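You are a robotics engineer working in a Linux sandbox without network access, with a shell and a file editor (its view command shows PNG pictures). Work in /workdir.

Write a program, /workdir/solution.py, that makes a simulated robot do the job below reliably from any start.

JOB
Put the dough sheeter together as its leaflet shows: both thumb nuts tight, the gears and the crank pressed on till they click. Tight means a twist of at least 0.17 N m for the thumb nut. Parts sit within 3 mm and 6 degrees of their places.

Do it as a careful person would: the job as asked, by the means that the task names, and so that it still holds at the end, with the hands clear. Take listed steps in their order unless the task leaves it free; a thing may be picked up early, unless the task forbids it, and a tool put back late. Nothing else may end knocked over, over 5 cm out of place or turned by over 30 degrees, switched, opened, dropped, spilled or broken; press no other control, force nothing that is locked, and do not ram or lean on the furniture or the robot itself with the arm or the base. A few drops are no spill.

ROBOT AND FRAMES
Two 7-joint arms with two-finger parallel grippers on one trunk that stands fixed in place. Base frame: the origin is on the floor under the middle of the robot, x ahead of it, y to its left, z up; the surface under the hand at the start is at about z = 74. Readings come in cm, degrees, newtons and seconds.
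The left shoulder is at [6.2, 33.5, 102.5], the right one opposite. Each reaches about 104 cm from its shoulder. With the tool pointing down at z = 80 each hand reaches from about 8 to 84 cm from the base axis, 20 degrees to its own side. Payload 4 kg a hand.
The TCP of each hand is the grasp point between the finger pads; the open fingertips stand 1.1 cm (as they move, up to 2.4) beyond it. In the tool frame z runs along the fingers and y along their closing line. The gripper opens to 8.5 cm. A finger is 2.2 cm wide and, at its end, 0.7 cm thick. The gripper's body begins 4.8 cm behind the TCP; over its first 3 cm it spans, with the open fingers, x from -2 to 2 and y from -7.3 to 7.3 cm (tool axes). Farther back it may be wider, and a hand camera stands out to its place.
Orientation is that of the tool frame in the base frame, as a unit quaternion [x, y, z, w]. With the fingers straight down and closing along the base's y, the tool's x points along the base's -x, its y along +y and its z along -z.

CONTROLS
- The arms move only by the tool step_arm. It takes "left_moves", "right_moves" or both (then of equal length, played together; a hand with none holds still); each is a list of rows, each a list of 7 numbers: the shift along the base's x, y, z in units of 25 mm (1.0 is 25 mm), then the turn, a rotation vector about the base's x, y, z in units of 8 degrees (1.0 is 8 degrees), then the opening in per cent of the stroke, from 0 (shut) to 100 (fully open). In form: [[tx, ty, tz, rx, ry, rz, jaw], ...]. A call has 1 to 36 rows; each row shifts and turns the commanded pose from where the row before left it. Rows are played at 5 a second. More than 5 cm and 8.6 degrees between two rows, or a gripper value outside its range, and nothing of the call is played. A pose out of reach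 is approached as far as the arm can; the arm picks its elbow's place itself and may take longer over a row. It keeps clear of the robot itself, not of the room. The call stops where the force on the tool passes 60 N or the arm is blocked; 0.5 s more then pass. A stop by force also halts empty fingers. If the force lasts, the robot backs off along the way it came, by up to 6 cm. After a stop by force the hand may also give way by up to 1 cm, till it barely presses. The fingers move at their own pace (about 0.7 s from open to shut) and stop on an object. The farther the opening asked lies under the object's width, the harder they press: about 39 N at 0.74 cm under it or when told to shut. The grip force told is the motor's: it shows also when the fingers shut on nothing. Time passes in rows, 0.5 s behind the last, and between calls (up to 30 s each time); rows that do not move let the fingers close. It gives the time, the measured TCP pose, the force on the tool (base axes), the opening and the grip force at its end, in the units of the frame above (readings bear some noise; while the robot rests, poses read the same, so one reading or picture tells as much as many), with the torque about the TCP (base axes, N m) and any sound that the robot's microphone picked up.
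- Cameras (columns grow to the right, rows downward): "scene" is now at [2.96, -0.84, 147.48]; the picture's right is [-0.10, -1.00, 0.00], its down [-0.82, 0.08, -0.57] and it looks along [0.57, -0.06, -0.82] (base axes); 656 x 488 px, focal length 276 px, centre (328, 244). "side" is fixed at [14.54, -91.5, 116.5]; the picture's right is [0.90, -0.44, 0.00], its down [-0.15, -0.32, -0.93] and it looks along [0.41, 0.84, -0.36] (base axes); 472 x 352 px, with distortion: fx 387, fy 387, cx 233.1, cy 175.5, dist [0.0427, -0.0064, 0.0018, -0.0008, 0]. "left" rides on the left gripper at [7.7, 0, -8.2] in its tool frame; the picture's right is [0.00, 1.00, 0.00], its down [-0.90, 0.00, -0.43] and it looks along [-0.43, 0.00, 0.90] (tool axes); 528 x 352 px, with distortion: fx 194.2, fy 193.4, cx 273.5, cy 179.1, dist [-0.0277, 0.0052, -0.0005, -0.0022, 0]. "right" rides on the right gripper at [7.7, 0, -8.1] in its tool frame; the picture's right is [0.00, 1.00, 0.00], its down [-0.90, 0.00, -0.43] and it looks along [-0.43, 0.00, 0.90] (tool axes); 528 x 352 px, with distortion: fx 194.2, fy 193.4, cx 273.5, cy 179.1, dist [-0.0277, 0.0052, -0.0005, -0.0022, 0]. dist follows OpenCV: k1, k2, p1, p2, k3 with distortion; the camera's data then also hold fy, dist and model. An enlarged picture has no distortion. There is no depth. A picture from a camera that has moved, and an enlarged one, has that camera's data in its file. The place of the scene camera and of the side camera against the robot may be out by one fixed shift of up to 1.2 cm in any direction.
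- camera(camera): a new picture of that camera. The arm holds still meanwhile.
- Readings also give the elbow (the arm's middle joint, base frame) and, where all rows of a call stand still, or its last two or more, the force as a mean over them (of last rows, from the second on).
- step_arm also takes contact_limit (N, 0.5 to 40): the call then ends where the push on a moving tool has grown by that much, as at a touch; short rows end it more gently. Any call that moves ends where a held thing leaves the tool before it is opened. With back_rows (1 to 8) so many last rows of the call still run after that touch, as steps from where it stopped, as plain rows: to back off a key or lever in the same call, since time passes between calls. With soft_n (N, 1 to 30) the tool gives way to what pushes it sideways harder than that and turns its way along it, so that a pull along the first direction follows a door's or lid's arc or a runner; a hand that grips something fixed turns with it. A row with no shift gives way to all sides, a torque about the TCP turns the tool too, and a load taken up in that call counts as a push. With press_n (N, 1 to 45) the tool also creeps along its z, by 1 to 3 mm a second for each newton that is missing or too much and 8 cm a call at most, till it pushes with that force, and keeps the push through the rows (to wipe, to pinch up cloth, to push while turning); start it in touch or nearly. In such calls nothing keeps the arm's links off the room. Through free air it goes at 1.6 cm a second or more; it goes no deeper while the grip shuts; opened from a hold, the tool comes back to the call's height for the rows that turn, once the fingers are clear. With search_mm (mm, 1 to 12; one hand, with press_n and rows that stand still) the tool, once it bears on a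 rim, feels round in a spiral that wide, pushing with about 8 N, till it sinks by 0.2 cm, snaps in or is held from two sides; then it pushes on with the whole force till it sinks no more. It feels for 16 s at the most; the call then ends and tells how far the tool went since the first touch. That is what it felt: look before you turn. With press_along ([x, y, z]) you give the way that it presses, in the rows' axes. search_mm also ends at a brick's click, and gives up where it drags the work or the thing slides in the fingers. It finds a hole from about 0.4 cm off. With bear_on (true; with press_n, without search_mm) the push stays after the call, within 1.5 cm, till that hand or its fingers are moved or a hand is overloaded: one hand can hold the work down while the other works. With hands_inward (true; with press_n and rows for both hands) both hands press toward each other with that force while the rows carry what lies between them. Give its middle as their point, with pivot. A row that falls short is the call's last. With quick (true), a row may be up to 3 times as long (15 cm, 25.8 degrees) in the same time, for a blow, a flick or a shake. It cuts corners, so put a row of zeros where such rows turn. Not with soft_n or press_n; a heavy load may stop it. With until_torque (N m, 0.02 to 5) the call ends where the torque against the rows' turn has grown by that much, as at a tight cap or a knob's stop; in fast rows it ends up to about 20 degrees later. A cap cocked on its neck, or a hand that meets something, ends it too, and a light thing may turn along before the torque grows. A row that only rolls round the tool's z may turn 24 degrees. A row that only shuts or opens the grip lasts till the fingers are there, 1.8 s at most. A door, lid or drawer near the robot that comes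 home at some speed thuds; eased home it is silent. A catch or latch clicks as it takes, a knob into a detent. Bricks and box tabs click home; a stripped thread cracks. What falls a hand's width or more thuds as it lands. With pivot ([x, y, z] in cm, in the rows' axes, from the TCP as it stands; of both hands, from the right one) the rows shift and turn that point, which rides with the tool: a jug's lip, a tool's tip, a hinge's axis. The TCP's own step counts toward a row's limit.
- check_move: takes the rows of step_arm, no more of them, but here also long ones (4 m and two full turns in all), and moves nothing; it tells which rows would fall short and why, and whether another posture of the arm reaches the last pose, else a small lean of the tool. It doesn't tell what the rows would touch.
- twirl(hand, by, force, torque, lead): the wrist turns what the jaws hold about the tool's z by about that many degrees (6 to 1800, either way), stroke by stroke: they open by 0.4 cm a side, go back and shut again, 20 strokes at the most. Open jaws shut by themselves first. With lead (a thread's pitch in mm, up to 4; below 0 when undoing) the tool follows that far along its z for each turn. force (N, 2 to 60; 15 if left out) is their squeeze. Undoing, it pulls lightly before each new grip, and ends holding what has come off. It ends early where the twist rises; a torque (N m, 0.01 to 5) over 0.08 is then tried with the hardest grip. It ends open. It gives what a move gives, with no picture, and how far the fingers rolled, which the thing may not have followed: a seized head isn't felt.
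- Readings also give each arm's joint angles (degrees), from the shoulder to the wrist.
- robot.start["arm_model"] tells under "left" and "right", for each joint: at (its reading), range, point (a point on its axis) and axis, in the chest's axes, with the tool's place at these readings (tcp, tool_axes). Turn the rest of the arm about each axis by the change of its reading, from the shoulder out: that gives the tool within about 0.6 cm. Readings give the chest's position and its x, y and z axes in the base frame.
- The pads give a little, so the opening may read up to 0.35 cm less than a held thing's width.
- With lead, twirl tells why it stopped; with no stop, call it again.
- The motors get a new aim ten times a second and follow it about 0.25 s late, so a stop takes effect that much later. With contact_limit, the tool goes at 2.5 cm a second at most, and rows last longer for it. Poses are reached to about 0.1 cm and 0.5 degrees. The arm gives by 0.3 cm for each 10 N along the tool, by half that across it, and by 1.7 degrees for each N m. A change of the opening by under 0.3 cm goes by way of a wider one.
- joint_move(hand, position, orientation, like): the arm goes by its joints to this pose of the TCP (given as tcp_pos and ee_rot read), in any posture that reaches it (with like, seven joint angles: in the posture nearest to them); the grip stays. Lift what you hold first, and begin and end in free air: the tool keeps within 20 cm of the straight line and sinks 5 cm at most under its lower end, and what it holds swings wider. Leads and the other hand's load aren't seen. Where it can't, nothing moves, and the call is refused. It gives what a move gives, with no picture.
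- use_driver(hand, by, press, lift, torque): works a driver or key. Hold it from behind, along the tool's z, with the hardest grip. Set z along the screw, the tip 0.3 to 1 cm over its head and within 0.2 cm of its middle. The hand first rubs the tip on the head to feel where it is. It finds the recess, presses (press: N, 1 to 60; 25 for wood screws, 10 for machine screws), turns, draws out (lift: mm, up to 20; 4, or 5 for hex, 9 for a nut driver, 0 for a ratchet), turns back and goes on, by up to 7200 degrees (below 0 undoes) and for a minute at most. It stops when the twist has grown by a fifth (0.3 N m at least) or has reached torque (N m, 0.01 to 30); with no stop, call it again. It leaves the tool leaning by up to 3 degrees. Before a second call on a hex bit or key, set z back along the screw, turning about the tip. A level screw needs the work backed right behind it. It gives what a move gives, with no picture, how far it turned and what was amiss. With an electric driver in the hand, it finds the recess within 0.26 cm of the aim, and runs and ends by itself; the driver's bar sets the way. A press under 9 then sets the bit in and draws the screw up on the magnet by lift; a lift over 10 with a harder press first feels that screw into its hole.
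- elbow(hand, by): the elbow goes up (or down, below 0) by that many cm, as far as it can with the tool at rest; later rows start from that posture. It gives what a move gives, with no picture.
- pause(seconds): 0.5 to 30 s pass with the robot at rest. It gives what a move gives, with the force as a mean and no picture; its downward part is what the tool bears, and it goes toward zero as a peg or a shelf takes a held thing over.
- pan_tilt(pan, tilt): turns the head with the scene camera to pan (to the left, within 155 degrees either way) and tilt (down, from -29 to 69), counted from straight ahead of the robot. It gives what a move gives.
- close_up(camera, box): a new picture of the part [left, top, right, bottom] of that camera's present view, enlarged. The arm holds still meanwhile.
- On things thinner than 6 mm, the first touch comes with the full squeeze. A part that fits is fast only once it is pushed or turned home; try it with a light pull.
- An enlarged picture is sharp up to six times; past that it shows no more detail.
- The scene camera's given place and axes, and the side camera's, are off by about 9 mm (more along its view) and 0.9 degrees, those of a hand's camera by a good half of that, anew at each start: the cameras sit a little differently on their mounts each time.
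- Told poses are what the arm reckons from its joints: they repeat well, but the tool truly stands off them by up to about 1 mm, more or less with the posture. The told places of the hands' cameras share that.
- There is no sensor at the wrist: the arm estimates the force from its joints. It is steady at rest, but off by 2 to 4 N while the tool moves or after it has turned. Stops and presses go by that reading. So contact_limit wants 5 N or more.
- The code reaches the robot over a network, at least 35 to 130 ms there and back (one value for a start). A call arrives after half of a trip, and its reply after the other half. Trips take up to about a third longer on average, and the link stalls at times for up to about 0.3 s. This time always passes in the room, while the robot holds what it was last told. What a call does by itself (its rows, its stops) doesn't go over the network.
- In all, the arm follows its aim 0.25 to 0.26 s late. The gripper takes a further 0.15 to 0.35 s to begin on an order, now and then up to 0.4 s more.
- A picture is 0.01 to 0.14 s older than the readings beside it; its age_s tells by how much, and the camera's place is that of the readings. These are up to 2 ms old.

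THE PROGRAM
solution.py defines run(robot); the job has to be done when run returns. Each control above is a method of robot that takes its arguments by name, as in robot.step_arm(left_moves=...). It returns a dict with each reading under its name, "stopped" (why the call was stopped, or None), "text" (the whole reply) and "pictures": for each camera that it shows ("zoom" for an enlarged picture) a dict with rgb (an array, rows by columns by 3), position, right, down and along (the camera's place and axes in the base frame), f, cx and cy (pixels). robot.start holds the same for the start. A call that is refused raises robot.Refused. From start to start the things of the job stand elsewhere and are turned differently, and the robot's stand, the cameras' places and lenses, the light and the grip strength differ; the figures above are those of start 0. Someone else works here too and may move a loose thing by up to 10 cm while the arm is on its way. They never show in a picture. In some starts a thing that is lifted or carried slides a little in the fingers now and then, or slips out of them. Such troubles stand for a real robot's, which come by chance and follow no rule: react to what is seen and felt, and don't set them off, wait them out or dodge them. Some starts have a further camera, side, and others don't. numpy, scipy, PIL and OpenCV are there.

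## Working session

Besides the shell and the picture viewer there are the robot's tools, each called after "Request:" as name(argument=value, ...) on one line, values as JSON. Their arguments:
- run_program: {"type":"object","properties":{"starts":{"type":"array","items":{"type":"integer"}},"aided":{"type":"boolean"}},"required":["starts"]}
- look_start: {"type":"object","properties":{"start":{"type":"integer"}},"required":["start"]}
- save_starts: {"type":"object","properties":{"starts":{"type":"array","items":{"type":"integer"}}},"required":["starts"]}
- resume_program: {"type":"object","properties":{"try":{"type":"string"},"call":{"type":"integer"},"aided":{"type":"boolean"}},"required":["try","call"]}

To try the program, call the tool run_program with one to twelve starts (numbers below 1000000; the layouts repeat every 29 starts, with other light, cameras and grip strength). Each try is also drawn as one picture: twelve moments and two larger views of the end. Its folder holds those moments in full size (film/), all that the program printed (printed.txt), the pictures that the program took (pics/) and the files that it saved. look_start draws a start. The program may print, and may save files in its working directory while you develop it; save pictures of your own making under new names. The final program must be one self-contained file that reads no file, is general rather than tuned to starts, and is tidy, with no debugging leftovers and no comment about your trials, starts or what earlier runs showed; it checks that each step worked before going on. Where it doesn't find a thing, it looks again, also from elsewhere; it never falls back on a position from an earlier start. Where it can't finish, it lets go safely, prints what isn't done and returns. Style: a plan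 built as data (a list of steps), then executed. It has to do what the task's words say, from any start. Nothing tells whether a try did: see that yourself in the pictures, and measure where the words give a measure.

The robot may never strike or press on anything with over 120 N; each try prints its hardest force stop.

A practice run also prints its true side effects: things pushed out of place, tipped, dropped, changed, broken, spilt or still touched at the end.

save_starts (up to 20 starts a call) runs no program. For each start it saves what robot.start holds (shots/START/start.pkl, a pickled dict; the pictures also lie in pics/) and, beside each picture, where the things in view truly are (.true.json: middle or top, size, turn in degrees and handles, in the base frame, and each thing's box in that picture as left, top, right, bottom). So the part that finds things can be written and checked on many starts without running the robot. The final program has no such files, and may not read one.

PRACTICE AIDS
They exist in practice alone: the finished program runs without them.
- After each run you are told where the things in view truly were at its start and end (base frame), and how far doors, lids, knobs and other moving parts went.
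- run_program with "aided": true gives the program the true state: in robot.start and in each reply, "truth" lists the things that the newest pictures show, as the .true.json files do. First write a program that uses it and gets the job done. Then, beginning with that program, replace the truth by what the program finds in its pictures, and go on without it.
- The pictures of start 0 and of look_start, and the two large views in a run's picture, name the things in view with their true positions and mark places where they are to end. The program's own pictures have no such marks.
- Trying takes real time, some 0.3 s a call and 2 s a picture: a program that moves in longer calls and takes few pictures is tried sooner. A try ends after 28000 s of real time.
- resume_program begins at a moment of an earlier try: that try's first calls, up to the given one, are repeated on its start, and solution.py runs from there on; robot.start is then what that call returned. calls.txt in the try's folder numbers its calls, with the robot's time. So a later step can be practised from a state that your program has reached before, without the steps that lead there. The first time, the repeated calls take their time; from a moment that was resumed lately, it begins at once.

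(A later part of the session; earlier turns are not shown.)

Request:
run_program(starts=[12,13,14,15,16,17,18,19,20,21,22,23], aided=true)

```text
start 12: the program ran to its end; ended at 25 s after 18 calls; force stops 0; side effects: none; picture: runs/016_start12/film.png
truly, at the start (base frame, cm): sheeter frame middle [51.8, 8.4, 82.9], turned -81.0 degrees; roller scraper middle [54.3, 47.8, 75.8], turned 13.0 degrees; steel roller middle [47.6, 25.5, 76.5], turned -90.0 degrees; blue roller middle [46.3, 32.5, 76.5], turned -90.0 degrees; bearing block middle [30.3, 24.1, 75.8], turned -125.0 degrees; bearing cap middle [27.9, 38.4, 76.2], turned 137.0 degrees; feed shelf middle [34.2, -19.0, 75.0], turned -151.0 degrees; bearing block middle [29.8, 29.4, 75.8], turned -89.0 degrees; bearing cap middle [27.8, 0.7, 76.2], turned -2.0 degrees; feed shelf middle [33.6, -35.7, 75.0], turned -32.0 degrees; tie bar middle [45.9, 38.8, 75.1], turned -3.0 degrees; gear guard middle [55.8, -32.0, 80.2], turned -40.0 degrees; thumb nut middle [25.5, 24.2, 74.9], turned 80.0 degrees; thumb nut middle [49.8, -35.3, 74.9], turned 110.0 degrees; brass gear middle [56.6, -12.6, 76.5], turned 180.0 degrees; black gear middle [56.6, -17.4, 76.5], turned 180.0 degrees
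truly, at the end (base frame, cm): sheeter frame middle [51.8, 8.4, 82.9], turned -81.0 degrees; roller scraper middle [54.3, 47.8, 75.8], turned 13.0 degrees; steel roller middle [47.6, 25.5, 76.5], turned -90.0 degrees; blue roller middle [46.3, 32.5, 76.5], turned -90.0 degrees; bearing block middle [30.3, 24.1, 75.8], turned -125.0 degrees; bearing cap middle [27.9, 38.4, 76.2], turned 137.0 degrees; feed shelf middle [34.2, -19.0, 75.0], turned -151.0 degrees; bearing block middle [29.8, 29.4, 75.8], turned -89.0 degrees; bearing cap middle [27.8, 0.7, 76.2], turned -2.0 degrees; feed shelf middle [33.6, -35.7, 75.0], turned -32.0 degrees; tie bar middle [45.9, 38.8, 75.1], turned -3.0 degrees; gear guard middle [55.8, -32.0, 80.2], turned -40.0 degrees; thumb nut middle [25.5, 24.2, 74.9], turned 80.0 degrees; thumb nut middle [49.8, -35.3, 74.9], turned 110.0 degrees; brass gear middle [56.6, -12.6, 76.5], turned 180.0 degrees; black gear middle [56.6, -17.4, 76.5], turned 180.0 degrees
jmove left [-0.02 -0.03  0.03] [-48.596   7.887   0.     97.265  -0.004  74.835 -41.404] [-46.6, 7.9, 2.2, 97.1, -0.3, 75.2, -41.1] None 12.3 dt 8.1
jmove right [-0.01  0.04 -0.04] [-48.606   7.914   0.     97.24    0.002  74.85  -41.401] [-43.3, 7.7, 6.1, 97.6, -0.9, 74.7, -40.4] None 22.4 dt 9.1
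1797995362.8680258 1797995396.0075302

start 13: the program ran to its end; ended at 25 s after 18 calls; force stops 0; side effects: none; picture: runs/016_start13/film.png
truly, at the start (base frame, cm): sheeter frame middle [57.8, -3.1, 82.9], turned -90.0 degrees; roller scraper middle [46.8, 40.1, 75.8], turned 145.0 degrees; steel roller middle [57.5, 15.5, 76.5], turned -90.0 degrees; blue roller middle [56.3, 22.5, 76.5], turned -90.0 degrees; bearing block middle [59.0, -31.3, 75.8], turned 33.0 degrees; bearing cap middle [40.3, 20.1, 76.2], turned 161.0 degrees; feed shelf middle [43.0, -31.5, 75.0], turned -2.0 degrees; bearing block middle [36.0, -20.6, 75.8], turned 118.0 degrees; bearing cap middle [39.3, -2.8, 76.2], turned 38.0 degrees; feed shelf middle [48.4, -45.5, 75.0], turned 163.0 degrees; tie bar middle [54.0, 30.1, 75.1], turned 2.0 degrees; gear guard middle [46.6, -20.5, 80.2], turned -64.0 degrees; thumb nut middle [44.6, -13.6, 74.9], turned -71.0 degrees; thumb nut middle [53.4, -20.8, 74.9], turned -128.0 degrees; brass gear middle [66.6, -22.6, 76.5], turned -180.0 degrees; black gear middle [66.6, -27.4, 76.5], turned -180.0 degrees
truly, at the end (base frame, cm): sheeter frame middle [57.8, -3.1, 82.9], turned -90.0 degrees; roller scraper middle [46.8, 40.1, 75.8], turned 145.0 degrees; steel roller middle [57.5, 15.5, 76.5], turned -90.0 degrees; blue roller middle [56.3, 22.5, 76.5], turned -90.0 degrees; bearing block middle [59.0, -31.3, 75.8], turned 33.0 degrees; bearing cap middle [40.3, 20.1, 76.2], turned 161.0 degrees; feed shelf middle [43.0, -31.5, 75.0], turned -2.0 degrees; bearing block middle [36.0, -20.6, 75.8], turned 118.0 degrees; bearing cap middle [39.3, -2.8, 76.2], turned 38.0 degrees; feed shelf middle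 [48.4, -45.5, 75.0], turned 163.0 degrees; tie bar middle [54.0, 30.1, 75.1], turned 2.0 degrees; gear guard middle [46.6, -20.5, 80.2], turned -64.0 degrees; thumb nut middle [44.6, -13.6, 74.9], turned -71.0 degrees; thumb nut middle [53.4, -20.8, 74.9], turned -128.0 degrees; brass gear middle [66.6, -22.6, 76.5], turned -180.0 degrees; black gear middle [66.6, -27.4, 76.5], turned -180.0 degrees
jmove left [-0.01 -0.01  0.02] [-48.556   7.894   0.     97.23    0.     74.874 -41.439] [-46.2, 7.8, 3.0, 97.3, -0.6, 75.0, -40.4] None 11.5 dt 8.0
jmove right [ 0.04 -0.01 -0.02] [-48.588   7.892   0.     97.224   0.002  74.888 -41.419] [-49.8, 7.9, -1.3, 97.2, 0.0, 74.8, -41.4] None 21.6 dt 8.8
1797995314.0289319 1797995347.0174623

start 14: the program ran to its end; ended at 25 s after 18 calls; force stops 0; side effects: none; picture: runs/016_start14/film.png
truly, at the start (base frame, cm): sheeter frame middle [54.7, 13.0, 82.9], turned -86.0 degrees; roller scraper middle [37.9, 50.0, 75.8], turned 3.0 degrees; steel roller middle [52.6, 30.5, 76.5], turned -90.0 degrees; blue roller middle [51.3, 37.5, 76.5], turned -90.0 degrees; bearing block middle [30.8, 31.4, 75.8], turned 143.0 degrees; bearing cap middle [30.8, 24.4, 76.3], turned -102.0 degrees; feed shelf middle [43.7, -18.5, 75.0], turned -1.0 degrees; bearing block middle [35.9, 36.2, 75.8], turned -136.0 degrees; bearing cap middle [33.8, 6.2, 76.2], turned -137.0 degrees; feed shelf middle [37.6, -31.1, 75.0], turned -32.0 degrees; tie bar middle [49.5, 43.4, 75.1], turned 2.0 degrees; gear guard middle [74.3, -18.5, 80.2], turned 162.0 degrees; thumb nut middle [41.9, 2.8, 74.9], turned 107.0 degrees; thumb nut middle [52.3, -10.5, 74.9], turned -103.0 degrees; brass gear middle [61.6, -7.6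, 76.5], turned 180.0 degrees; black gear middle [61.6, -12.4, 76.5], turned 180.0 degrees
truly, at the end (base frame, cm): sheeter frame middle [54.7, 13.0, 82.9], turned -86.0 degrees; roller scraper middle [37.9, 50.0, 75.8], turned 3.0 degrees; steel roller middle [52.6, 30.5, 76.5], turned -90.0 degrees; blue roller middle [51.3, 37.5, 76.5], turned -90.0 degrees; bearing block middle [30.8, 31.4, 75.8], turned 143.0 degrees; bearing cap middle [30.8, 24.4, 76.3], turned -102.0 degrees; feed shelf middle [43.7, -18.5, 75.0], turned -1.0 degrees; bearing block middle [35.9, 36.2, 75.8], turned -136.0 degrees; bearing cap middle [33.8, 6.2, 76.2], turned -137.0 degrees; feed shelf middle [37.6, -31.1, 75.0], turned -32.0 degrees; tie bar middle [49.5, 43.4, 75.1], turned 2.0 degrees; gear guard middle [74.3, -18.5, 80.2], turned 162.0 degrees; thumb nut middle [41.9, 2.8, 74.9], turned 107.0 degrees; thumb nut middle [52.3, -10.5, 74.9], turned -103.0 degrees; brass gear middle [61.6, -7.6, 76.5], turned 180.0 degrees; black gear middle [61.6, -12.4, 76.5], turned 180.0 degrees
jmove left [0.   0.05 0.04] [-48.617   7.87    0.     97.265  -0.003  74.858 -41.391] [-46.6, 7.9, 2.2, 97.1, -0.2, 75.1, -41.0] None 12.0 dt 8.0
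jmove right [-0.03 -0.01  0.02] [-48.593   7.882   0.     97.255  -0.007  74.857 -41.408] [-47.0, 7.8, 1.8, 97.3, -0.2, 74.9, -41.3] None 22.1 dt 8.5
1797995314.1418405 1797995346.6417139

start 15: the program ran to its end; ended at 25 s after 18 calls; force stops 0; side effects: none; picture: runs/016_start15/film.png
truly, at the start (base frame, cm): sheeter frame middle [58.1, 2.4, 82.9], turned -86.0 degrees; roller scraper middle [53.1, 44.1, 75.8], turned 158.0 degrees; steel roller middle [52.6, 20.5, 76.5], turned -90.0 degrees; blue roller middle [51.3, 27.5, 76.5], turned -90.0 degrees; bearing block middle [30.8, -3.5, 75.8], turned 142.0 degrees; bearing cap middle [30.2, 13.1, 76.3], turned 89.0 degrees; feed shelf middle [46.0, -20.3, 75.0], turned -176.0 degrees; bearing block middle [36.5, 0.7, 75.8], turned 115.0 degrees; bearing cap middle [42.5, -12.3, 76.2], turned -66.0 degrees; feed shelf middle [39.2, -38.2, 75.0], turned 28.0 degrees; tie bar middle [34.7, 29.3, 75.1], turned 96.0 degrees; gear guard middle [73.8, -26.1, 80.2], turned -126.0 degrees; thumb nut middle [43.0, -1.5, 74.9], turned -117.0 degrees; thumb nut middle [38.8, -6.4, 74.9], turned 89.0 degrees; brass gear middle [61.6, -17.6, 76.5], turned 180.0 degrees; black gear middle [61.6, -22.4, 76.5], turned 180.0 degrees
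truly, at the end (base frame, cm): sheeter frame middle [58.1, 2.4, 82.9], turned -86.0 degrees; roller scraper middle [53.1, 44.1, 75.8], turned 158.0 degrees; steel roller middle [52.6, 20.5, 76.5], turned -90.0 degrees; blue roller middle [51.3, 27.5, 76.5], turned -90.0 degrees; bearing block middle [30.8, -3.5, 75.8], turned 142.0 degrees; bearing cap middle [30.2, 13.1, 76.3], turned 89.0 degrees; feed shelf middle [46.0, -20.3, 75.0], turned -176.0 degrees; bearing block middle [36.5, 0.7, 75.8], turned 115.0 degrees; bearing cap middle [42.5, -12.3, 76.2], turned -66.0 degrees; feed shelf middle [39.2, -38.2, 75.0], turned 28.0 degrees; tie bar middle [34.7, 29.3, 75.1], turned 96.0 degrees; gear guard middle [73.8, -26.1, 80.2], turned -126.0 degrees; thumb nut middle [43.0, -1.5, 74.9], turned -117.0 degrees; thumb nut middle [38.8, -6.4, 74.9], turned 89.0 degrees; brass gear middle [61.6, -17.6, 76.5], turned 180.0 degrees; black gear middle [61.6, -22.4, 76.5], turned 180.0 degrees
jmove left [ 0.01  0.01 -0.02] [-48.559   7.901   0.     97.256   0.002  74.841 -41.442] [-47.2, 8.0, 1.6, 97.2, -0.2, 75.0, -41.0] None 12.2 dt 7.9
jmove right [-0.04  0.02  0.05] [-48.568   7.899   0.     97.263  -0.009  74.851 -41.419] [-48.6, 7.9, 0.2, 97.1, -0.2, 75.1, -41.3] None 22.8 dt 9.3
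1797995359.712273 1797995389.8928542

start 16: the program ran to its end; ended at 25 s after 18 calls; force stops 0; side effects: none; picture: runs/016_start16/film.png
truly, at the start (base frame, cm): sheeter frame middle [61.5, 0.9, 82.9], turned -79.0 degrees; roller scraper middle [45.7, 45.3, 75.8], turned -124.0 degrees; steel roller middle [57.5, 20.5, 76.5], turned -90.0 degrees; blue roller middle [56.3, 27.5, 76.5], turned -90.0 degrees; bearing block middle [47.7, 5.9, 75.8], turned -4.0 degrees; bearing cap middle [37.7, 22.1, 76.2], turned 1.0 degrees; feed shelf middle [46.0, -23.7, 75.0], turned -10.0 degrees; bearing block middle [36.8, -7.7, 75.8], turned -119.0 degrees; bearing cap middle [42.7, 0.2, 76.2], turned 112.0 degrees; feed shelf middle [48.7, -43.3, 75.0], turned 11.0 degrees; tie bar middle [56.2, 32.7, 75.1], turned -1.0 degrees; gear guard middle [58.0, -15.7, 80.2], turned 96.0 degrees; thumb nut middle [58.6, -21.6, 74.9], turned 65.0 degrees; thumb nut middle [45.9, -12.8, 74.9], turned -180.0 degrees; brass gear middle [66.6, -17.6, 76.5], turned -180.0 degrees; black gear middle [66.6, -22.4, 76.5], turned -180.0 degrees
truly, at the end (base frame, cm): sheeter frame middle [61.5, 0.9, 82.9], turned -79.0 degrees; roller scraper middle [45.7, 45.3, 75.8], turned -124.0 degrees; steel roller middle [57.5, 20.5, 76.5], turned -90.0 degrees; blue roller middle [56.3, 27.5, 76.5], turned -90.0 degrees; bearing block middle [47.7, 5.9, 75.8], turned -4.0 degrees; bearing cap middle [37.7, 22.1, 76.2], turned 1.0 degrees; feed shelf middle [46.0, -23.7, 75.0], turned -10.0 degrees; bearing block middle [36.8, -7.7, 75.8], turned -119.0 degrees; bearing cap middle [42.7, 0.2, 76.2], turned 112.0 degrees; feed shelf middle [48.7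, -43.3, 75.0], turned 11.0 degrees; tie bar middle [56.2, 32.7, 75.1], turned -1.0 degrees; gear guard middle [58.0, -15.7, 80.2], turned 96.0 degrees; thumb nut middle [58.6, -21.6, 74.9], turned 65.0 degrees; thumb nut middle [45.9, -12.8, 74.9], turned -180.0 degrees; brass gear middle [66.6, -17.6, 76.5], turned -180.0 degrees; black gear middle [66.6, -22.4, 76.5], turned -180.0 degrees
jmove left [ 0.   -0.02 -0.01] [-48.569   7.902   0.     97.233   0.001  74.87  -41.438] [-44.5, 7.8, 4.6, 97.4, -0.6, 74.9, -40.5] None 11.5 dt 7.7
jmove right [ 0.01  0.   -0.01] [-48.588   7.894   0.     97.211   0.006  74.889 -41.418] [-49.5, 8.0, -1.2, 97.1, 0.4, 75.0, -41.9] None 21.7 dt 8.2
1797995308.7895215 1797995338.3063881

start 17: the program ran to its end; ended at 25 s after 18 calls; force stops 0; side effects: none; picture: runs/016_start17/film.png
truly, at the start (base frame, cm): sheeter frame middle [64.1, 3.5, 82.9], turned -180.0 degrees; roller scraper middle [58.0, 46.5, 75.8], turned 165.0 degrees; steel roller middle [62.6, 25.5, 76.5], turned -90.0 degrees; blue roller middle [61.3, 32.5, 76.5], turned -90.0 degrees; bearing block middle [42.9, 27.2, 75.8], turned -2.0 degrees; bearing cap middle [67.1, 15.3, 76.2], turned 88.0 degrees; feed shelf middle [53.5, -19.5, 75.0], turned 171.0 degrees; bearing block middle [42.7, -4.8, 75.8], turned -9.0 degrees; bearing cap middle [51.7, -10.6, 76.2], turned 105.0 degrees; feed shelf middle [47.4, -31.4, 75.0], turned -5.0 degrees; tie bar middle [65.5, 38.9, 75.1], turned -8.0 degrees; gear guard middle [71.5, -22.8, 80.6], turned -90.0 degrees; thumb nut middle [47.8, -0.7, 74.9], turned -129.0 degrees; thumb nut middle [77.3, -11.1, 74.9], turned -95.0 degrees; brass gear middle [71.6, -12.6, 76.5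], turned 180.0 degrees; black gear middle [71.6, -17.4, 76.5], turned 180.0 degrees
truly, at the end (base frame, cm): sheeter frame middle [64.1, 3.5, 82.9], turned -180.0 degrees; roller scraper middle [58.0, 46.5, 75.8], turned 165.0 degrees; steel roller middle [62.6, 25.5, 76.5], turned -90.0 degrees; blue roller middle [61.3, 32.5, 76.5], turned -90.0 degrees; bearing block middle [42.9, 27.2, 75.8], turned -2.0 degrees; bearing cap middle [67.1, 15.3, 76.2], turned 88.0 degrees; feed shelf middle [53.5, -19.5, 75.0], turned 171.0 degrees; bearing block middle [42.7, -4.8, 75.8], turned -9.0 degrees; bearing cap middle [51.7, -10.6, 76.2], turned 105.0 degrees; feed shelf middle [47.4, -31.4, 75.0], turned -5.0 degrees; tie bar middle [65.5, 38.9, 75.1], turned -8.0 degrees; gear guard middle [71.5, -22.8, 80.6], turned -90.0 degrees; thumb nut middle [47.8, -0.7, 74.9], turned -129.0 degrees; thumb nut middle [77.3, -11.1, 74.9], turned -95.0 degrees; brass gear middle [71.6, -12.6, 76.5], turned 180.0 degrees; black gear middle [71.6, -17.4, 76.5], turned 180.0 degrees
jmove left [ 0.05 -0.01  0.  ] [-48.58    7.89    0.     97.211   0.006  74.893 -41.412] [-44.6, 7.9, 4.4, 97.2, -0.6, 75.0, -40.6] None 12.2 dt 10.3
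jmove right [0.05 0.01 0.01] [-48.577   7.876   0.     97.225  -0.     74.899 -41.419] [-45.2, 7.9, 4.0, 97.2, -0.6, 75.0, -40.9] None 22.2 dt 9.3
1797995350.9111881 1797995385.128832

start 18: the program ran to its end; ended at 26 s after 18 calls; force stops 0; side effects: none; picture: runs/016_start18/film.png
truly, at the start (base frame, cm): sheeter frame middle [53.2, 16.8, 82.9], turned -90.0 degrees; roller scraper middle [43.2, 61.3, 75.8], turned 40.0 degrees; steel roller middle [52.6, 35.5, 76.5], turned -90.0 degrees; blue roller middle [51.3, 42.5, 76.5], turned -90.0 degrees; bearing block middle [66.5, 17.5, 75.8], turned -69.0 degrees; bearing cap middle [33.1, 41.6, 76.2], turned -35.0 degrees; feed shelf middle [43.6, -6.5, 75.0], turned 11.0 degrees; bearing block middle [32.2, 10.5, 75.8], turned -144.0 degrees; bearing cap middle [41.1, 21.6, 76.2], turned -10.0 degrees; feed shelf middle [40.4, -25.7, 75.0], turned 27.0 degrees; tie bar middle [43.2, 49.4, 75.1], turned -4.0 degrees; gear guard middle [54.7, 1.3, 80.2], turned 92.0 degrees; thumb nut middle [66.3, 4.6, 74.9], turned -160.0 degrees; thumb nut middle [40.0, 13.4, 74.9], turned 38.0 degrees; brass gear middle [61.6, -2.6, 76.5], turned 180.0 degrees; black gear middle [61.6, -7.4, 76.5], turned 180.0 degrees
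truly, at the end (base frame, cm): sheeter frame middle [53.2, 16.8, 82.9], turned -90.0 degrees; roller scraper middle [43.2, 61.3, 75.8], turned 40.0 degrees; steel roller middle [52.6, 35.5, 76.5], turned -90.0 degrees; blue roller middle [51.3, 42.5, 76.5], turned -90.0 degrees; bearing block middle [66.5, 17.5, 75.8], turned -69.0 degrees; bearing cap middle [33.1, 41.6, 76.2], turned -35.0 degrees; feed shelf middle [43.6, -6.5, 75.0], turned 11.0 degrees; bearing block middle [32.2, 10.5, 75.8], turned -144.0 degrees; bearing cap middle [41.1, 21.6, 76.2], turned -10.0 degrees; feed shelf middle [40.4, -25.7, 75.0], turned 27.0 degrees; tie bar middle [43.2, 49.4, 75.1], turned -4.0 degrees; gear guard middle [54.7, 1.3, 80.2], turned 92.0 degrees; thumb nut middle [66.3, 4.6, 74.9], turned -160.0 degrees; thumb nut middle [40.0, 13.4, 74.9], turned 38.0 degrees; brass gear middle [61.6, -2.6, 76.5], turned 180.0 degrees; black gear middle [61.6, -7.4, 76.5], turned 180.0 degrees
jmove left [0.03 0.   0.03] [-48.602   7.899   0.     97.202   0.003  74.896 -41.401] [-45.6, 7.9, 3.3, 97.3, -0.4, 74.9, -41.1] None 12.8 dt 7.9
jmove right [ 0.04 -0.01  0.03] [-48.545   7.885   0.     97.231   0.005  74.875 -41.451] [-43.7, 7.8, 5.6, 97.3, -0.8, 74.9, -40.4] None 23.1 dt 8.8
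1797995359.316888 1797995392.7009275

start 19: the program ran to its end; ended at 20 s after 18 calls; force stops 0; side effects: none; picture: runs/016_start19/film.png
truly, at the start (base frame, cm): sheeter frame middle [50.9, -6.5, 82.9], turned 98.0 degrees; roller scraper middle [41.3, 39.1, 75.8], turned 46.0 degrees; steel roller middle [47.5, 15.5, 76.5], turned -90.0 degrees; blue roller middle [46.3, 22.5, 76.5], turned -90.0 degrees; bearing block middle [24.7, 5.0, 75.8], turned 164.0 degrees; bearing cap middle [31.8, 8.5, 76.7], turned -90.0 degrees; feed shelf middle [41.1, -32.8, 75.0], turned 180.0 degrees; bearing block middle [33.9, -12.0, 75.8], turned -41.0 degrees; bearing cap middle [28.5, -8.7, 76.2], turned -161.0 degrees; feed shelf middle [35.9, -45.4, 75.0], turned 164.0 degrees; tie bar middle [25.4, 26.1, 75.1], turned -86.0 degrees; gear guard middle [65.5, -29.0, 80.2], turned -13.0 degrees; thumb nut middle [26.0, -23.7, 74.9], turned -29.0 degrees; thumb nut middle [35.4, -24.5, 74.9], turned -84.0 degrees; brass gear middle [56.6, -22.6, 76.5], turned -180.0 degrees; black gear middle [56.6, -27.4, 76.5], turned -180.0 degrees
truly, at the end (base frame, cm): sheeter frame middle [50.9, -6.5, 82.9], turned 98.0 degrees; roller scraper middle [41.3, 39.1, 75.8], turned 46.0 degrees; steel roller middle [47.5, 15.5, 76.5], turned -90.0 degrees; blue roller middle [46.3, 22.5, 76.5], turned -90.0 degrees; bearing block middle [24.7, 5.0, 75.8], turned 164.0 degrees; bearing cap middle [31.8, 8.5, 76.7], turned -90.0 degrees; feed shelf middle [41.1, -32.8, 75.0], turned 180.0 degrees; bearing block middle [33.9, -12.0, 75.8], turned -41.0 degrees; bearing cap middle [28.5, -8.7, 76.2], turned -161.0 degrees; feed shelf middle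 [35.9, -45.4, 75.0], turned 164.0 degrees; tie bar middle [25.4, 26.1, 75.1], turned -86.0 degrees; gear guard middle [65.5, -29.0, 80.2], turned -13.0 degrees; thumb nut middle [26.0, -23.7, 74.9], turned -29.0 degrees; thumb nut middle [35.4, -24.5, 74.9], turned -84.0 degrees; brass gear middle [56.6, -22.6, 76.5], turned -180.0 degrees; black gear middle [56.6, -27.4, 76.5], turned -180.0 degrees
jmove left [-0.05 -0.04 -0.01] [-48.558   7.886   0.     97.22    0.003  74.891 -41.44 ] [-45.0, 7.8, 4.0, 97.4, -0.4, 74.9, -41.0] None 12.2 dt 8.5
jmove right [-0.01  0.01 -0.04] [-48.601   7.908   0.     97.198   0.002  74.891 -41.401] [-45.5, 7.8, 3.6, 97.4, -0.5, 74.8, -41.0] None 18.1 dt 4.4
1797995272.2947195 1797995296.6012743

start 20: the program ran to its end; ended at 25 s after 18 calls; force stops 0; side effects: none; picture: runs/016_start20/film.png
truly, at the start (base frame, cm): sheeter frame middle [63.9, 4.4, 82.9], turned -82.0 degrees; roller scraper middle [50.1, 45.6, 75.8], turned -157.0 degrees; steel roller middle [62.6, 25.5, 76.5], turned -90.0 degrees; blue roller middle [61.3, 32.5, 76.5], turned -90.0 degrees; bearing block middle [49.6, 6.3, 75.8], turned 128.0 degrees; bearing cap middle [43.2, 28.5, 76.2], turned -151.0 degrees; feed shelf middle [55.4, -19.9, 75.0], turned 75.0 degrees; bearing block middle [49.8, -5.6, 75.8], turned 111.0 degrees; bearing cap middle [40.5, 10.6, 76.2], turned -35.0 degrees; feed shelf middle [51.8, -36.3, 75.0], turned -172.0 degrees; tie bar middle [71.6, 39.3, 75.1], turned 3.0 degrees; gear guard middle [45.0, -19.0, 80.2], turned 77.0 degrees; thumb nut middle [46.6, -1.0, 74.9], turned 77.0 degrees; thumb nut middle [40.7, 2.3, 74.9], turned -161.0 degrees; brass gear middle [71.6, -12.6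, 76.5], turned 180.0 degrees; black gear middle [71.6, -17.4, 76.5], turned 180.0 degrees
truly, at the end (base frame, cm): sheeter frame middle [63.9, 4.4, 82.9], turned -82.0 degrees; roller scraper middle [50.1, 45.6, 75.8], turned -157.0 degrees; steel roller middle [62.6, 25.5, 76.5], turned -90.0 degrees; blue roller middle [61.3, 32.5, 76.5], turned -90.0 degrees; bearing block middle [49.6, 6.3, 75.8], turned 128.0 degrees; bearing cap middle [43.2, 28.5, 76.2], turned -151.0 degrees; feed shelf middle [55.4, -19.9, 75.0], turned 75.0 degrees; bearing block middle [49.8, -5.6, 75.8], turned 111.0 degrees; bearing cap middle [40.5, 10.6, 76.2], turned -35.0 degrees; feed shelf middle [51.8, -36.3, 75.0], turned -172.0 degrees; tie bar middle [71.6, 39.3, 75.1], turned 3.0 degrees; gear guard middle [45.0, -19.0, 80.2], turned 77.0 degrees; thumb nut middle [46.6, -1.0, 74.9], turned 77.0 degrees; thumb nut middle [40.7, 2.3, 74.9], turned -161.0 degrees; brass gear middle [71.6, -12.6, 76.5], turned 180.0 degrees; black gear middle [71.6, -17.4, 76.5], turned 180.0 degrees
jmove left [-0.04  0.02  0.05] [-48.595   7.911   0.     97.261   0.001  74.832 -41.402] [-43.5, 7.9, 6.0, 97.2, -0.8, 75.1, -40.5] None 12.6 dt 8.4
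jmove right [-0.01  0.03  0.  ] [-48.572   7.875   0.     97.294   0.002  74.825 -41.43 ] [-44.8, 7.6, 4.2, 97.5, -0.5, 74.7, -40.8] None 22.8 dt 7.5
1797995271.581719 1797995298.0287278

start 21: the program ran to its end; ended at 25 s after 18 calls; force stops 0; side effects: none; picture: runs/016_start21/film.png
truly, at the start (base frame, cm): sheeter frame middle [51.4, 12.3, 82.9], turned -99.0 degrees; roller scraper middle [35.4, 45.1, 75.8], turned 11.0 degrees; steel roller middle [47.5, 30.5, 76.5], turned -90.0 degrees; blue roller middle [46.3, 37.5, 76.5], turned -90.0 degrees; bearing block middle [36.5, -7.9, 75.8], turned 33.0 degrees; bearing cap middle [28.4, 36.7, 76.2], turned 152.0 degrees; feed shelf middle [32.3, -16.4, 75.0], turned 2.0 degrees; bearing block middle [35.7, -2.1, 75.8], turned 2.0 degrees; bearing cap middle [30.1, 4.2, 76.2], turned 3.0 degrees; feed shelf middle [39.2, -32.5, 75.0], turned 172.0 degrees; tie bar middle [56.4, 51.1, 75.1], turned 33.0 degrees; gear guard middle [66.9, -18.6, 80.2], turned 49.0 degrees; thumb nut middle [47.5, -14.1, 74.9], turned -135.0 degrees; thumb nut middle [48.5, -6.0, 74.9], turned 99.0 degrees; brass gear middle [56.6, -7.6, 76.5], turned -180.0 degrees; black gear middle [56.6, -12.4, 76.5], turned -180.0 degrees
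truly, at the end (base frame, cm): sheeter frame middle [51.4, 12.3, 82.9], turned -99.0 degrees; roller scraper middle [35.4, 45.1, 75.8], turned 11.0 degrees; steel roller middle [47.5, 30.5, 76.5], turned -90.0 degrees; blue roller middle [46.3, 37.5, 76.5], turned -90.0 degrees; bearing block middle [36.5, -7.9, 75.8], turned 33.0 degrees; bearing cap middle [28.4, 36.7, 76.2], turned 152.0 degrees; feed shelf middle [32.3, -16.4, 75.0], turned 2.0 degrees; bearing block middle [35.7, -2.1, 75.8], turned 2.0 degrees; bearing cap middle [30.1, 4.2, 76.2], turned 3.0 degrees; feed shelf middle [39.2, -32.5, 75.0], turned 172.0 degrees; tie bar middle [56.4, 51.1, 75.1], turned 33.0 degrees; gear guard middle [66.9, -18.6, 80.2], turned 49.0 degrees; thumb nut middle [47.5, -14.1, 74.9], turned -135.0 degrees; thumb nut middle [48.5, -6.0, 74.9], turned 99.0 degrees; brass gear middle [56.6, -7.6, 76.5], turned -180.0 degrees; black gear middle [56.6, -12.4, 76.5], turned -180.0 degrees
jmove left [ 0.02  0.04 -0.01] [-48.538   7.91    0.     97.233   0.004  74.858 -41.451] [-46.0, 7.8, 3.3, 97.4, -0.7, 74.7, -40.7] None 12.7 dt 8.3
jmove right [0.05 0.03 0.04] [-48.595   7.895   0.     97.225  -0.007  74.874 -41.417] [-50.2, 7.9, -2.0, 97.1, 0.3, 74.9, -41.8] None 22.8 dt 6.9
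1797995271.588094 1797995297.774345

start 22: the program ran to its end; ended at 24 s after 18 calls; force stops 0; side effects: none; picture: runs/016_start22/film.png
truly, at the start (base frame, cm): sheeter frame middle [51.8, 7.9, 82.9], turned -93.0 degrees; roller scraper middle [28.3, 45.3, 75.8], turned 110.0 degrees; steel roller middle [47.5, 30.5, 76.5], turned -90.0 degrees; blue roller middle [46.3, 37.5, 76.5], turned -90.0 degrees; bearing block middle [30.7, 34.0, 75.8], turned -32.0 degrees; bearing cap middle [34.5, 14.4, 76.3], turned 167.0 degrees; feed shelf middle [34.9, -17.9, 75.0], turned 4.0 degrees; bearing block middle [28.8, 28.7, 75.8], turned -163.0 degrees; bearing cap middle [28.3, -2.2, 76.2], turned -149.0 degrees; feed shelf middle [36.1, -30.2, 75.0], turned 7.0 degrees; tie bar middle [44.0, 47.2, 75.1], turned -151.0 degrees; gear guard middle [35.6, 0.8, 80.2], turned -149.0 degrees; thumb nut middle [25.3, 7.6, 74.9], turned -48.0 degrees; thumb nut middle [41.0, -9.8, 74.9], turned -175.0 degrees; brass gear middle [56.6, -7.6, 76.5], turned -180.0 degrees; black gear middle [56.6, -12.4, 76.5], turned -180.0 degrees
truly, at the end (base frame, cm): sheeter frame middle [51.8, 7.9, 82.9], turned -93.0 degrees; roller scraper middle [28.3, 45.3, 75.8], turned 110.0 degrees; steel roller middle [47.5, 30.5, 76.5], turned -90.0 degrees; blue roller middle [46.3, 37.5, 76.5], turned -90.0 degrees; bearing block middle [30.7, 34.0, 75.8], turned -32.0 degrees; bearing cap middle [34.5, 14.4, 76.3], turned 167.0 degrees; feed shelf middle [34.9, -17.9, 75.0], turned 4.0 degrees; bearing block middle [28.8, 28.7, 75.8], turned -163.0 degrees; bearing cap middle [28.3, -2.2, 76.2], turned -149.0 degrees; feed shelf middle [36.1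, -30.2, 75.0], turned 7.0 degrees; tie bar middle [44.0, 47.2, 75.1], turned -151.0 degrees; gear guard middle [35.6, 0.8, 80.2], turned -149.0 degrees; thumb nut middle [25.3, 7.6, 74.9], turned -48.0 degrees; thumb nut middle [41.0, -9.8, 74.9], turned -175.0 degrees; brass gear middle [56.6, -7.6, 76.5], turned -180.0 degrees; black gear middle [56.6, -12.4, 76.5], turned -180.0 degrees
jmove left [0.01 0.02 0.  ] [-48.581   7.93    0.     97.221   0.001  74.845 -41.422] [-46.0, 7.9, 3.1, 97.2, -0.5, 75.0, -40.7] None 12.4 dt 8.6
jmove right [0.   0.02 0.02] [-48.571   7.89    0.     97.249  -0.013  74.851 -41.431] [-50.4, 8.0, -2.3, 97.0, 0.5, 75.0, -42.0] None 22.3 dt 7.0
1797995272.2295914 1797995299.4605455

start 23: the program ran to its end; ended at 24 s after 18 calls; force stops 0; side effects: none; picture: runs/016_start23/film.png
truly, at the start (base frame, cm): sheeter frame middle [49.6, 17.4, 82.9], turned -78.0 degrees; roller scraper middle [27.1, 54.9, 75.8], turned -84.0 degrees; steel roller middle [47.6, 35.5, 76.5], turned -90.0 degrees; blue roller middle [46.3, 42.5, 76.5], turned -90.0 degrees; bearing block middle [32.1, 6.6, 75.8], turned 59.0 degrees; bearing cap middle [33.9, 54.7, 76.2], turned -159.0 degrees; feed shelf middle [35.2, -10.0, 75.0], turned -170.0 degrees; bearing block middle [25.0, 11.3, 75.8], turned -56.0 degrees; bearing cap middle [27.2, 17.5, 75.0], turned 61.0 degrees; feed shelf middle [36.5, -22.4, 75.0], turned 6.0 degrees; tie bar middle [47.7, 47.5, 75.1], turned -178.0 degrees; gear guard middle [64.4, -27.5, 80.2], turned 53.0 degrees; thumb nut middle [47.4, -6.0, 74.9], turned 149.0 degrees; thumb nut middle [26.4, 5.5, 74.9], turned -89.0 degrees; brass gear middle [56.6, -2.6, 76.5], turned 180.0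 degrees; black gear middle [56.6, -7.4, 76.5], turned 180.0 degrees
truly, at the end (base frame, cm): sheeter frame middle [49.6, 17.4, 82.9], turned -78.0 degrees; roller scraper middle [27.1, 54.9, 75.8], turned -84.0 degrees; steel roller middle [47.6, 35.5, 76.5], turned -90.0 degrees; blue roller middle [46.3, 42.5, 76.5], turned -90.0 degrees; bearing block middle [32.1, 6.6, 75.8], turned 59.0 degrees; bearing cap middle [33.9, 54.7, 76.2], turned -159.0 degrees; feed shelf middle [35.2, -10.0, 75.0], turned -170.0 degrees; bearing block middle [25.0, 11.3, 75.8], turned -56.0 degrees; bearing cap middle [27.2, 17.5, 75.0], turned 61.0 degrees; feed shelf middle [36.5, -22.4, 75.0], turned 6.0 degrees; tie bar middle [47.7, 47.5, 75.1], turned -178.0 degrees; gear guard middle [64.4, -27.5, 80.2], turned 53.0 degrees; thumb nut middle [47.4, -6.0, 74.9], turned 149.0 degrees; thumb nut middle [26.4, 5.5, 74.9], turned -89.0 degrees; brass gear middle [56.6, -2.6, 76.5], turned 180.0 degrees; black gear middle [56.6, -7.4, 76.5], turned 180.0 degrees
jmove left [ 0.   -0.02 -0.04] [-48.58    7.871   0.     97.277  -0.007  74.857 -41.415] [-50.2, 8.0, -1.9, 97.2, 0.3, 74.9, -41.8] None 12.1 dt 7.9
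jmove right [-0.01 -0.01 -0.01] [-48.589   7.9     0.     97.245  -0.001  74.842 -41.411] [-43.3, 7.7, 5.9, 97.5, -0.6, 74.8, -40.6] None 22.0 dt 8.4
1797995314.0117662 1797995344.8308382
```

Request:
run_program(starts=[24,25,26,27,28], aided=true)

```text
start 24: the program ran to its end; ended at 25 s after 18 calls; force stops 0; side effects: none; picture: runs/017_start24/film.png
truly, at the start (base frame, cm): sheeter frame middle [55.6, 12.2, 82.9], turned -89.0 degrees; roller scraper middle [41.6, 53.1, 75.8], turned 1.0 degrees; steel roller middle [52.6, 30.5, 76.5], turned -90.0 degrees; blue roller middle [51.3, 37.5, 76.5], turned -90.0 degrees; bearing block middle [29.9, 24.3, 75.8], turned -84.0 degrees; bearing cap middle [36.8, 23.5, 76.7], turned -90.0 degrees; feed shelf middle [46.6, -14.2, 75.0], turned -84.0 degrees; bearing block middle [35.2, 38.5, 75.8], turned -74.0 degrees; bearing cap middle [33.4, 0.7, 76.2], turned -4.0 degrees; feed shelf middle [41.8, -31.1, 75.0], turned -170.0 degrees; tie bar middle [40.3, 46.0, 75.1], turned 13.0 degrees; gear guard middle [32.4, -9.5, 80.2], turned -62.0 degrees; thumb nut middle [36.3, 29.1, 74.9], turned -35.0 degrees; thumb nut middle [39.1, 3.0, 74.9], turned 53.0 degrees; brass gear middle [61.6, -7.6, 76.5], turned 180.0 degrees; black gear middle [61.6, -12.4, 76.5], turned 180.0 degrees
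truly, at the end (base frame, cm): sheeter frame middle [55.6, 12.2, 82.9], turned -89.0 degrees; roller scraper middle [41.6, 53.1, 75.8], turned 1.0 degrees; steel roller middle [52.6, 30.5, 76.5], turned -90.0 degrees; blue roller middle [51.3, 37.5, 76.5], turned -90.0 degrees; bearing block middle [29.9, 24.3, 75.8], turned -84.0 degrees; bearing cap middle [36.8, 23.5, 76.7], turned -90.0 degrees; feed shelf middle [46.6, -14.2, 75.0], turned -84.0 degrees; bearing block middle [35.2, 38.5, 75.8], turned -74.0 degrees; bearing cap middle [33.4, 0.7, 76.2], turned -4.0 degrees; feed shelf middle [41.8, -31.1, 75.0], turned -170.0 degrees; tie bar middle [40.3, 46.0, 75.1], turned 13.0 degrees; gear guard middle [32.4, -9.5, 80.2], turned -62.0 degrees; thumb nut middle [36.3, 29.1, 74.9], turned -35.0 degrees; thumb nut middle [39.1, 3.0, 74.9], turned 53.0 degrees; brass gear middle [61.6, -7.6, 76.5], turned 180.0 degrees; black gear middle [61.6, -12.4, 76.5], turned 180.0 degrees
jmove left [-0.02  0.01  0.07] [-48.596   7.897   0.     97.266   0.     74.837 -41.412] [-44.3, 7.9, 5.1, 97.2, -0.8, 75.1, -40.3] None 13.1 dt 7.5
jmove right [-0.04 -0.04  0.04] [-48.585   7.876   0.     97.288   0.001  74.844 -41.42 ] [-45.5, 7.8, 3.7, 97.3, -0.6, 74.9, -40.5] None 23.0 dt 6.9
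1797995440.3337715 1797995464.5894828

start 25: the program ran to its end; ended at 25 s after 18 calls; force stops 0; side effects: none; picture: runs/017_start25/film.png
truly, at the start (base frame, cm): sheeter frame middle [53.4, 11.8, 82.9], turned -90.0 degrees; roller scraper middle [40.6, 43.0, 75.8], turned -1.0 degrees; steel roller middle [47.6, 30.5, 76.5], turned -90.0 degrees; blue roller middle [46.3, 37.5, 76.5], turned -90.0 degrees; bearing block middle [47.2, -9.3, 75.8], turned 102.0 degrees; bearing cap middle [27.8, 48.4, 76.2], turned -21.0 degrees; feed shelf middle [33.0, -13.6, 75.0], turned -17.0 degrees; bearing block middle [24.7, 35.3, 75.8], turned 59.0 degrees; bearing cap middle [35.2, 8.7, 76.2], turned -160.0 degrees; feed shelf middle [39.5, -29.0, 75.0], turned -35.0 degrees; tie bar middle [55.6, 47.7, 75.1], turned 1.0 degrees; gear guard middle [71.3, -18.7, 80.2], turned 25.0 degrees; thumb nut middle [29.5, 9.0, 74.9], turned 67.0 degrees; thumb nut middle [46.0, -17.4, 74.9], turned 68.0 degrees; brass gear middle [56.6, -7.6, 76.5], turned 180.0 degrees; black gear middle [56.6, -12.4, 76.5], turned 180.0 degrees
truly, at the end (base frame, cm): sheeter frame middle [53.4, 11.8, 82.9], turned -90.0 degrees; roller scraper middle [40.6, 43.0, 75.8], turned -1.0 degrees; steel roller middle [47.6, 30.5, 76.5], turned -90.0 degrees; blue roller middle [46.3, 37.5, 76.5], turned -90.0 degrees; bearing block middle [47.2, -9.3, 75.8], turned 102.0 degrees; bearing cap middle [27.8, 48.4, 76.2], turned -21.0 degrees; feed shelf middle [33.0, -13.6, 75.0], turned -17.0 degrees; bearing block middle [24.7, 35.3, 75.8], turned 59.0 degrees; bearing cap middle [35.2, 8.7, 76.2], turned -160.0 degrees; feed shelf middle [39.5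, -29.0, 75.0], turned -35.0 degrees; tie bar middle [55.6, 47.7, 75.1], turned 1.0 degrees; gear guard middle [71.3, -18.7, 80.2], turned 25.0 degrees; thumb nut middle [29.5, 9.0, 74.9], turned 67.0 degrees; thumb nut middle [46.0, -17.4, 74.9], turned 68.0 degrees; brass gear middle [56.6, -7.6, 76.5], turned 180.0 degrees; black gear middle [56.6, -12.4, 76.5], turned 180.0 degrees
jmove left [0.   0.   0.02] [-48.567   7.895   0.     97.282   0.005  74.827 -41.44 ] [-43.5, 7.7, 6.0, 97.4, -0.9, 74.9, -40.1] None 12.7 dt 5.6
jmove right [ 0.05 -0.01  0.01] [-48.558   7.933   0.     97.224  -0.     74.848 -41.431] [-45.1, 7.9, 4.2, 97.2, -0.8, 75.0, -40.5] None 22.8 dt 5.1
1797995468.999088 1797995489.0268774

start 26: the program ran to its end; ended at 21 s after 18 calls; force stops 0; side effects: none; picture: runs/017_start26/film.png
truly, at the start (base frame, cm): sheeter frame middle [51.0, 1.6, 82.9], turned -88.0 degrees; roller scraper middle [33.0, 39.6, 75.8], turned -81.0 degrees; steel roller middle [52.6, 20.5, 76.5], turned -90.0 degrees; blue roller middle [51.3, 27.5, 76.5], turned -90.0 degrees; bearing block middle [51.1, -16.3, 75.8], turned 124.0 degrees; bearing cap middle [33.3, 22.4, 76.2], turned 67.0 degrees; feed shelf middle [47.5, -27.6, 75.0], turned 7.0 degrees; bearing block middle [63.2, -1.0, 75.8], turned -165.0 degrees; bearing cap middle [34.9, -1.0, 76.2], turned 169.0 degrees; feed shelf middle [39.9, -39.7, 75.0], turned 167.0 degrees; tie bar middle [52.6, 38.5, 75.1], turned 14.0 degrees; gear guard middle [69.3, -39.9, 80.2], turned 121.0 degrees; thumb nut middle [30.1, 10.3, 74.9], turned -7.0 degrees; thumb nut middle [37.3, -14.0, 74.9], turned -72.0 degrees; brass gear middle [61.6, -17.6, 76.5], turned 180.0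 degrees; black gear middle [61.6, -22.4, 76.5], turned 180.0 degrees
truly, at the end (base frame, cm): sheeter frame middle [51.0, 1.6, 82.9], turned -88.0 degrees; roller scraper middle [33.0, 39.6, 75.8], turned -81.0 degrees; steel roller middle [52.6, 20.5, 76.5], turned -90.0 degrees; blue roller middle [51.3, 27.5, 76.5], turned -90.0 degrees; bearing block middle [51.1, -16.3, 75.8], turned 124.0 degrees; bearing cap middle [33.3, 22.4, 76.2], turned 67.0 degrees; feed shelf middle [47.5, -27.6, 75.0], turned 7.0 degrees; bearing block middle [63.2, -1.0, 75.8], turned -165.0 degrees; bearing cap middle [34.9, -1.0, 76.2], turned 169.0 degrees; feed shelf middle [39.9, -39.7, 75.0], turned 167.0 degrees; tie bar middle [52.6, 38.5, 75.1], turned 14.0 degrees; gear guard middle [69.3, -39.9, 80.2], turned 121.0 degrees; thumb nut middle [30.1, 10.3, 74.9], turned -7.0 degrees; thumb nut middle [37.3, -14.0, 74.9], turned -72.0 degrees; brass gear middle [61.6, -17.6, 76.5], turned 180.0 degrees; black gear middle [61.6, -22.4, 76.5], turned 180.0 degrees
jmove left [ 0.01 -0.03  0.04] [-48.595   7.899   0.     97.256  -0.003  74.84  -41.404] [-45.5, 7.8, 3.6, 97.2, -0.6, 75.1, -40.5] None 12.1 dt 7.2
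jmove right [-0.04  0.    0.  ] [-48.59    7.896   0.     97.254   0.007  74.841 -41.416] [-43.4, 7.7, 6.2, 97.5, -1.1, 74.8, -40.3] None 18.8 dt 5.0
1797995440.270041 1797995462.0423026

start 27: the program ran to its end; ended at 21 s after 18 calls; force stops 0; side effects: none; picture: runs/017_start27/film.png
truly, at the start (base frame, cm): sheeter frame middle [46.9, -3.9, 82.9], turned -90.0 degrees; roller scraper middle [35.6, 35.4, 75.8], turned 163.0 degrees; steel roller middle [47.5, 15.5, 76.5], turned -90.0 degrees; blue roller middle [46.3, 22.5, 76.5], turned -90.0 degrees; bearing block middle [34.2, -20.2, 75.8], turned -25.0 degrees; bearing cap middle [29.5, 23.5, 76.2], turned 148.0 degrees; feed shelf middle [43.3, -29.7, 75.0], turned 20.0 degrees; bearing block middle [33.8, -14.7, 75.8], turned -102.0 degrees; bearing cap middle [32.6, -6.2, 76.2], turned 51.0 degrees; feed shelf middle [35.5, -42.2, 75.0], turned 0.0 degrees; tie bar middle [46.5, 27.8, 75.1], turned -1.0 degrees; gear guard middle [50.5, -39.8, 80.2], turned -51.0 degrees; thumb nut middle [36.8, -50.8, 74.9], turned 179.0 degrees; thumb nut middle [24.0, -5.9, 74.9], turned -125.0 degrees; brass gear middle [56.6, -22.6, 76.5], turned -180.0 degrees; black gear middle [56.6, -27.4, 76.5], turned -180.0 degrees
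truly, at the end (base frame, cm): sheeter frame middle [46.9, -3.9, 82.9], turned -90.0 degrees; roller scraper middle [35.6, 35.4, 75.8], turned 163.0 degrees; steel roller middle [47.5, 15.5, 76.5], turned -90.0 degrees; blue roller middle [46.3, 22.5, 76.5], turned -90.0 degrees; bearing block middle [34.2, -20.2, 75.8], turned -25.0 degrees; bearing cap middle [29.5, 23.5, 76.2], turned 148.0 degrees; feed shelf middle [43.3, -29.7, 75.0], turned 20.0 degrees; bearing block middle [33.8, -14.7, 75.8], turned -102.0 degrees; bearing cap middle [32.6, -6.2, 76.2], turned 51.0 degrees; feed shelf middle [35.5, -42.2, 75.0], turned 0.0 degrees; tie bar middle [46.5, 27.8, 75.1], turned -1.0 degrees; gear guard middle [50.5, -39.8, 80.2], turned -51.0 degrees; thumb nut middle [36.8, -50.8, 74.9], turned 179.0 degrees; thumb nut middle [24.0, -5.9, 74.9], turned -125.0 degrees; brass gear middle [56.6, -22.6, 76.5], turned -180.0 degrees; black gear middle [56.6, -27.4, 76.5], turned -180.0 degrees
jmove left [-0.02  0.01  0.03] [-48.584   7.905   0.     97.222   0.001  74.875 -41.416] [-46.3, 7.8, 2.9, 97.4, -0.6, 74.8, -40.6] None 11.7 dt 6.9
jmove right [0.   0.   0.03] [-48.582   7.902   0.     97.241   0.005  74.86  -41.42 ] [-44.6, 7.9, 4.6, 97.2, -0.6, 75.1, -40.8] None 17.7 dt 4.7
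1797995438.2710333 1797995460.2885883

start 28: the program ran to its end; ended at 25 s after 18 calls; force stops 0; side effects: none; picture: runs/017_start28/film.png
truly, at the start (base frame, cm): sheeter frame middle [52.5, 8.7, 82.9], turned -91.0 degrees; roller scraper middle [52.0, 51.3, 75.8], turned -17.0 degrees; steel roller middle [52.5, 25.5, 76.5], turned -90.0 degrees; blue roller middle [51.3, 32.5, 76.5], turned -90.0 degrees; bearing block middle [36.9, 26.6, 75.8], turned -1.0 degrees; bearing cap middle [36.7, 15.3, 76.7], turned -115.0 degrees; feed shelf middle [46.1, -21.0, 75.0], turned 1.0 degrees; bearing block middle [33.7, 33.8, 75.8], turned 14.0 degrees; bearing cap middle [31.3, -1.7, 76.2], turned 159.0 degrees; feed shelf middle [41.1, -34.2, 75.0], turned 8.0 degrees; tie bar middle [52.7, 42.4, 75.1], turned -172.0 degrees; gear guard middle [62.8, -2.5, 74.9], turned -109.0 degrees; thumb nut middle [67.2, 7.0, 74.9], turned -169.0 degrees; thumb nut middle [40.5, -10.9, 74.9], turned 81.0 degrees; brass gear middle [61.6, -12.6, 76.5], turned -180.0 degrees; black gear middle [61.6, -17.4, 76.5], turned -180.0 degrees
truly, at the end (base frame, cm): sheeter frame middle [52.5, 8.7, 82.9], turned -91.0 degrees; roller scraper middle [52.0, 51.3, 75.8], turned -17.0 degrees; steel roller middle [52.5, 25.5, 76.5], turned -90.0 degrees; blue roller middle [51.3, 32.5, 76.5], turned -90.0 degrees; bearing block middle [36.9, 26.6, 75.8], turned -1.0 degrees; bearing cap middle [36.7, 15.3, 76.7], turned -115.0 degrees; feed shelf middle [46.1, -21.0, 75.0], turned 1.0 degrees; bearing block middle [33.7, 33.8, 75.8], turned 14.0 degrees; bearing cap middle [31.3, -1.7, 76.2], turned 159.0 degrees; feed shelf middle [41.1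, -34.2, 75.0], turned 8.0 degrees; tie bar middle [52.7, 42.4, 75.1], turned -172.0 degrees; gear guard middle [62.8, -2.5, 74.9], turned -109.0 degrees; thumb nut middle [67.2, 7.0, 74.9], turned -169.0 degrees; thumb nut middle [40.5, -10.9, 74.9], turned 81.0 degrees; brass gear middle [61.6, -12.6, 76.5], turned -180.0 degrees; black gear middle [61.6, -17.4, 76.5], turned -180.0 degrees
jmove left [0.02 0.   0.01] [-48.56    7.882   0.     97.249  -0.002  74.855 -41.434] [-44.4, 7.9, 5.0, 97.2, -0.9, 75.1, -40.5] None 12.4 dt 7.8
jmove right [ 0.   -0.05 -0.01] [-48.587   7.908   0.     97.224   0.009  74.87  -41.419] [-50.5, 8.0, -1.9, 97.1, 0.0, 75.0, -41.2] None 22.5 dt 7.3
1797995436.6397302 1797995462.6046643
```

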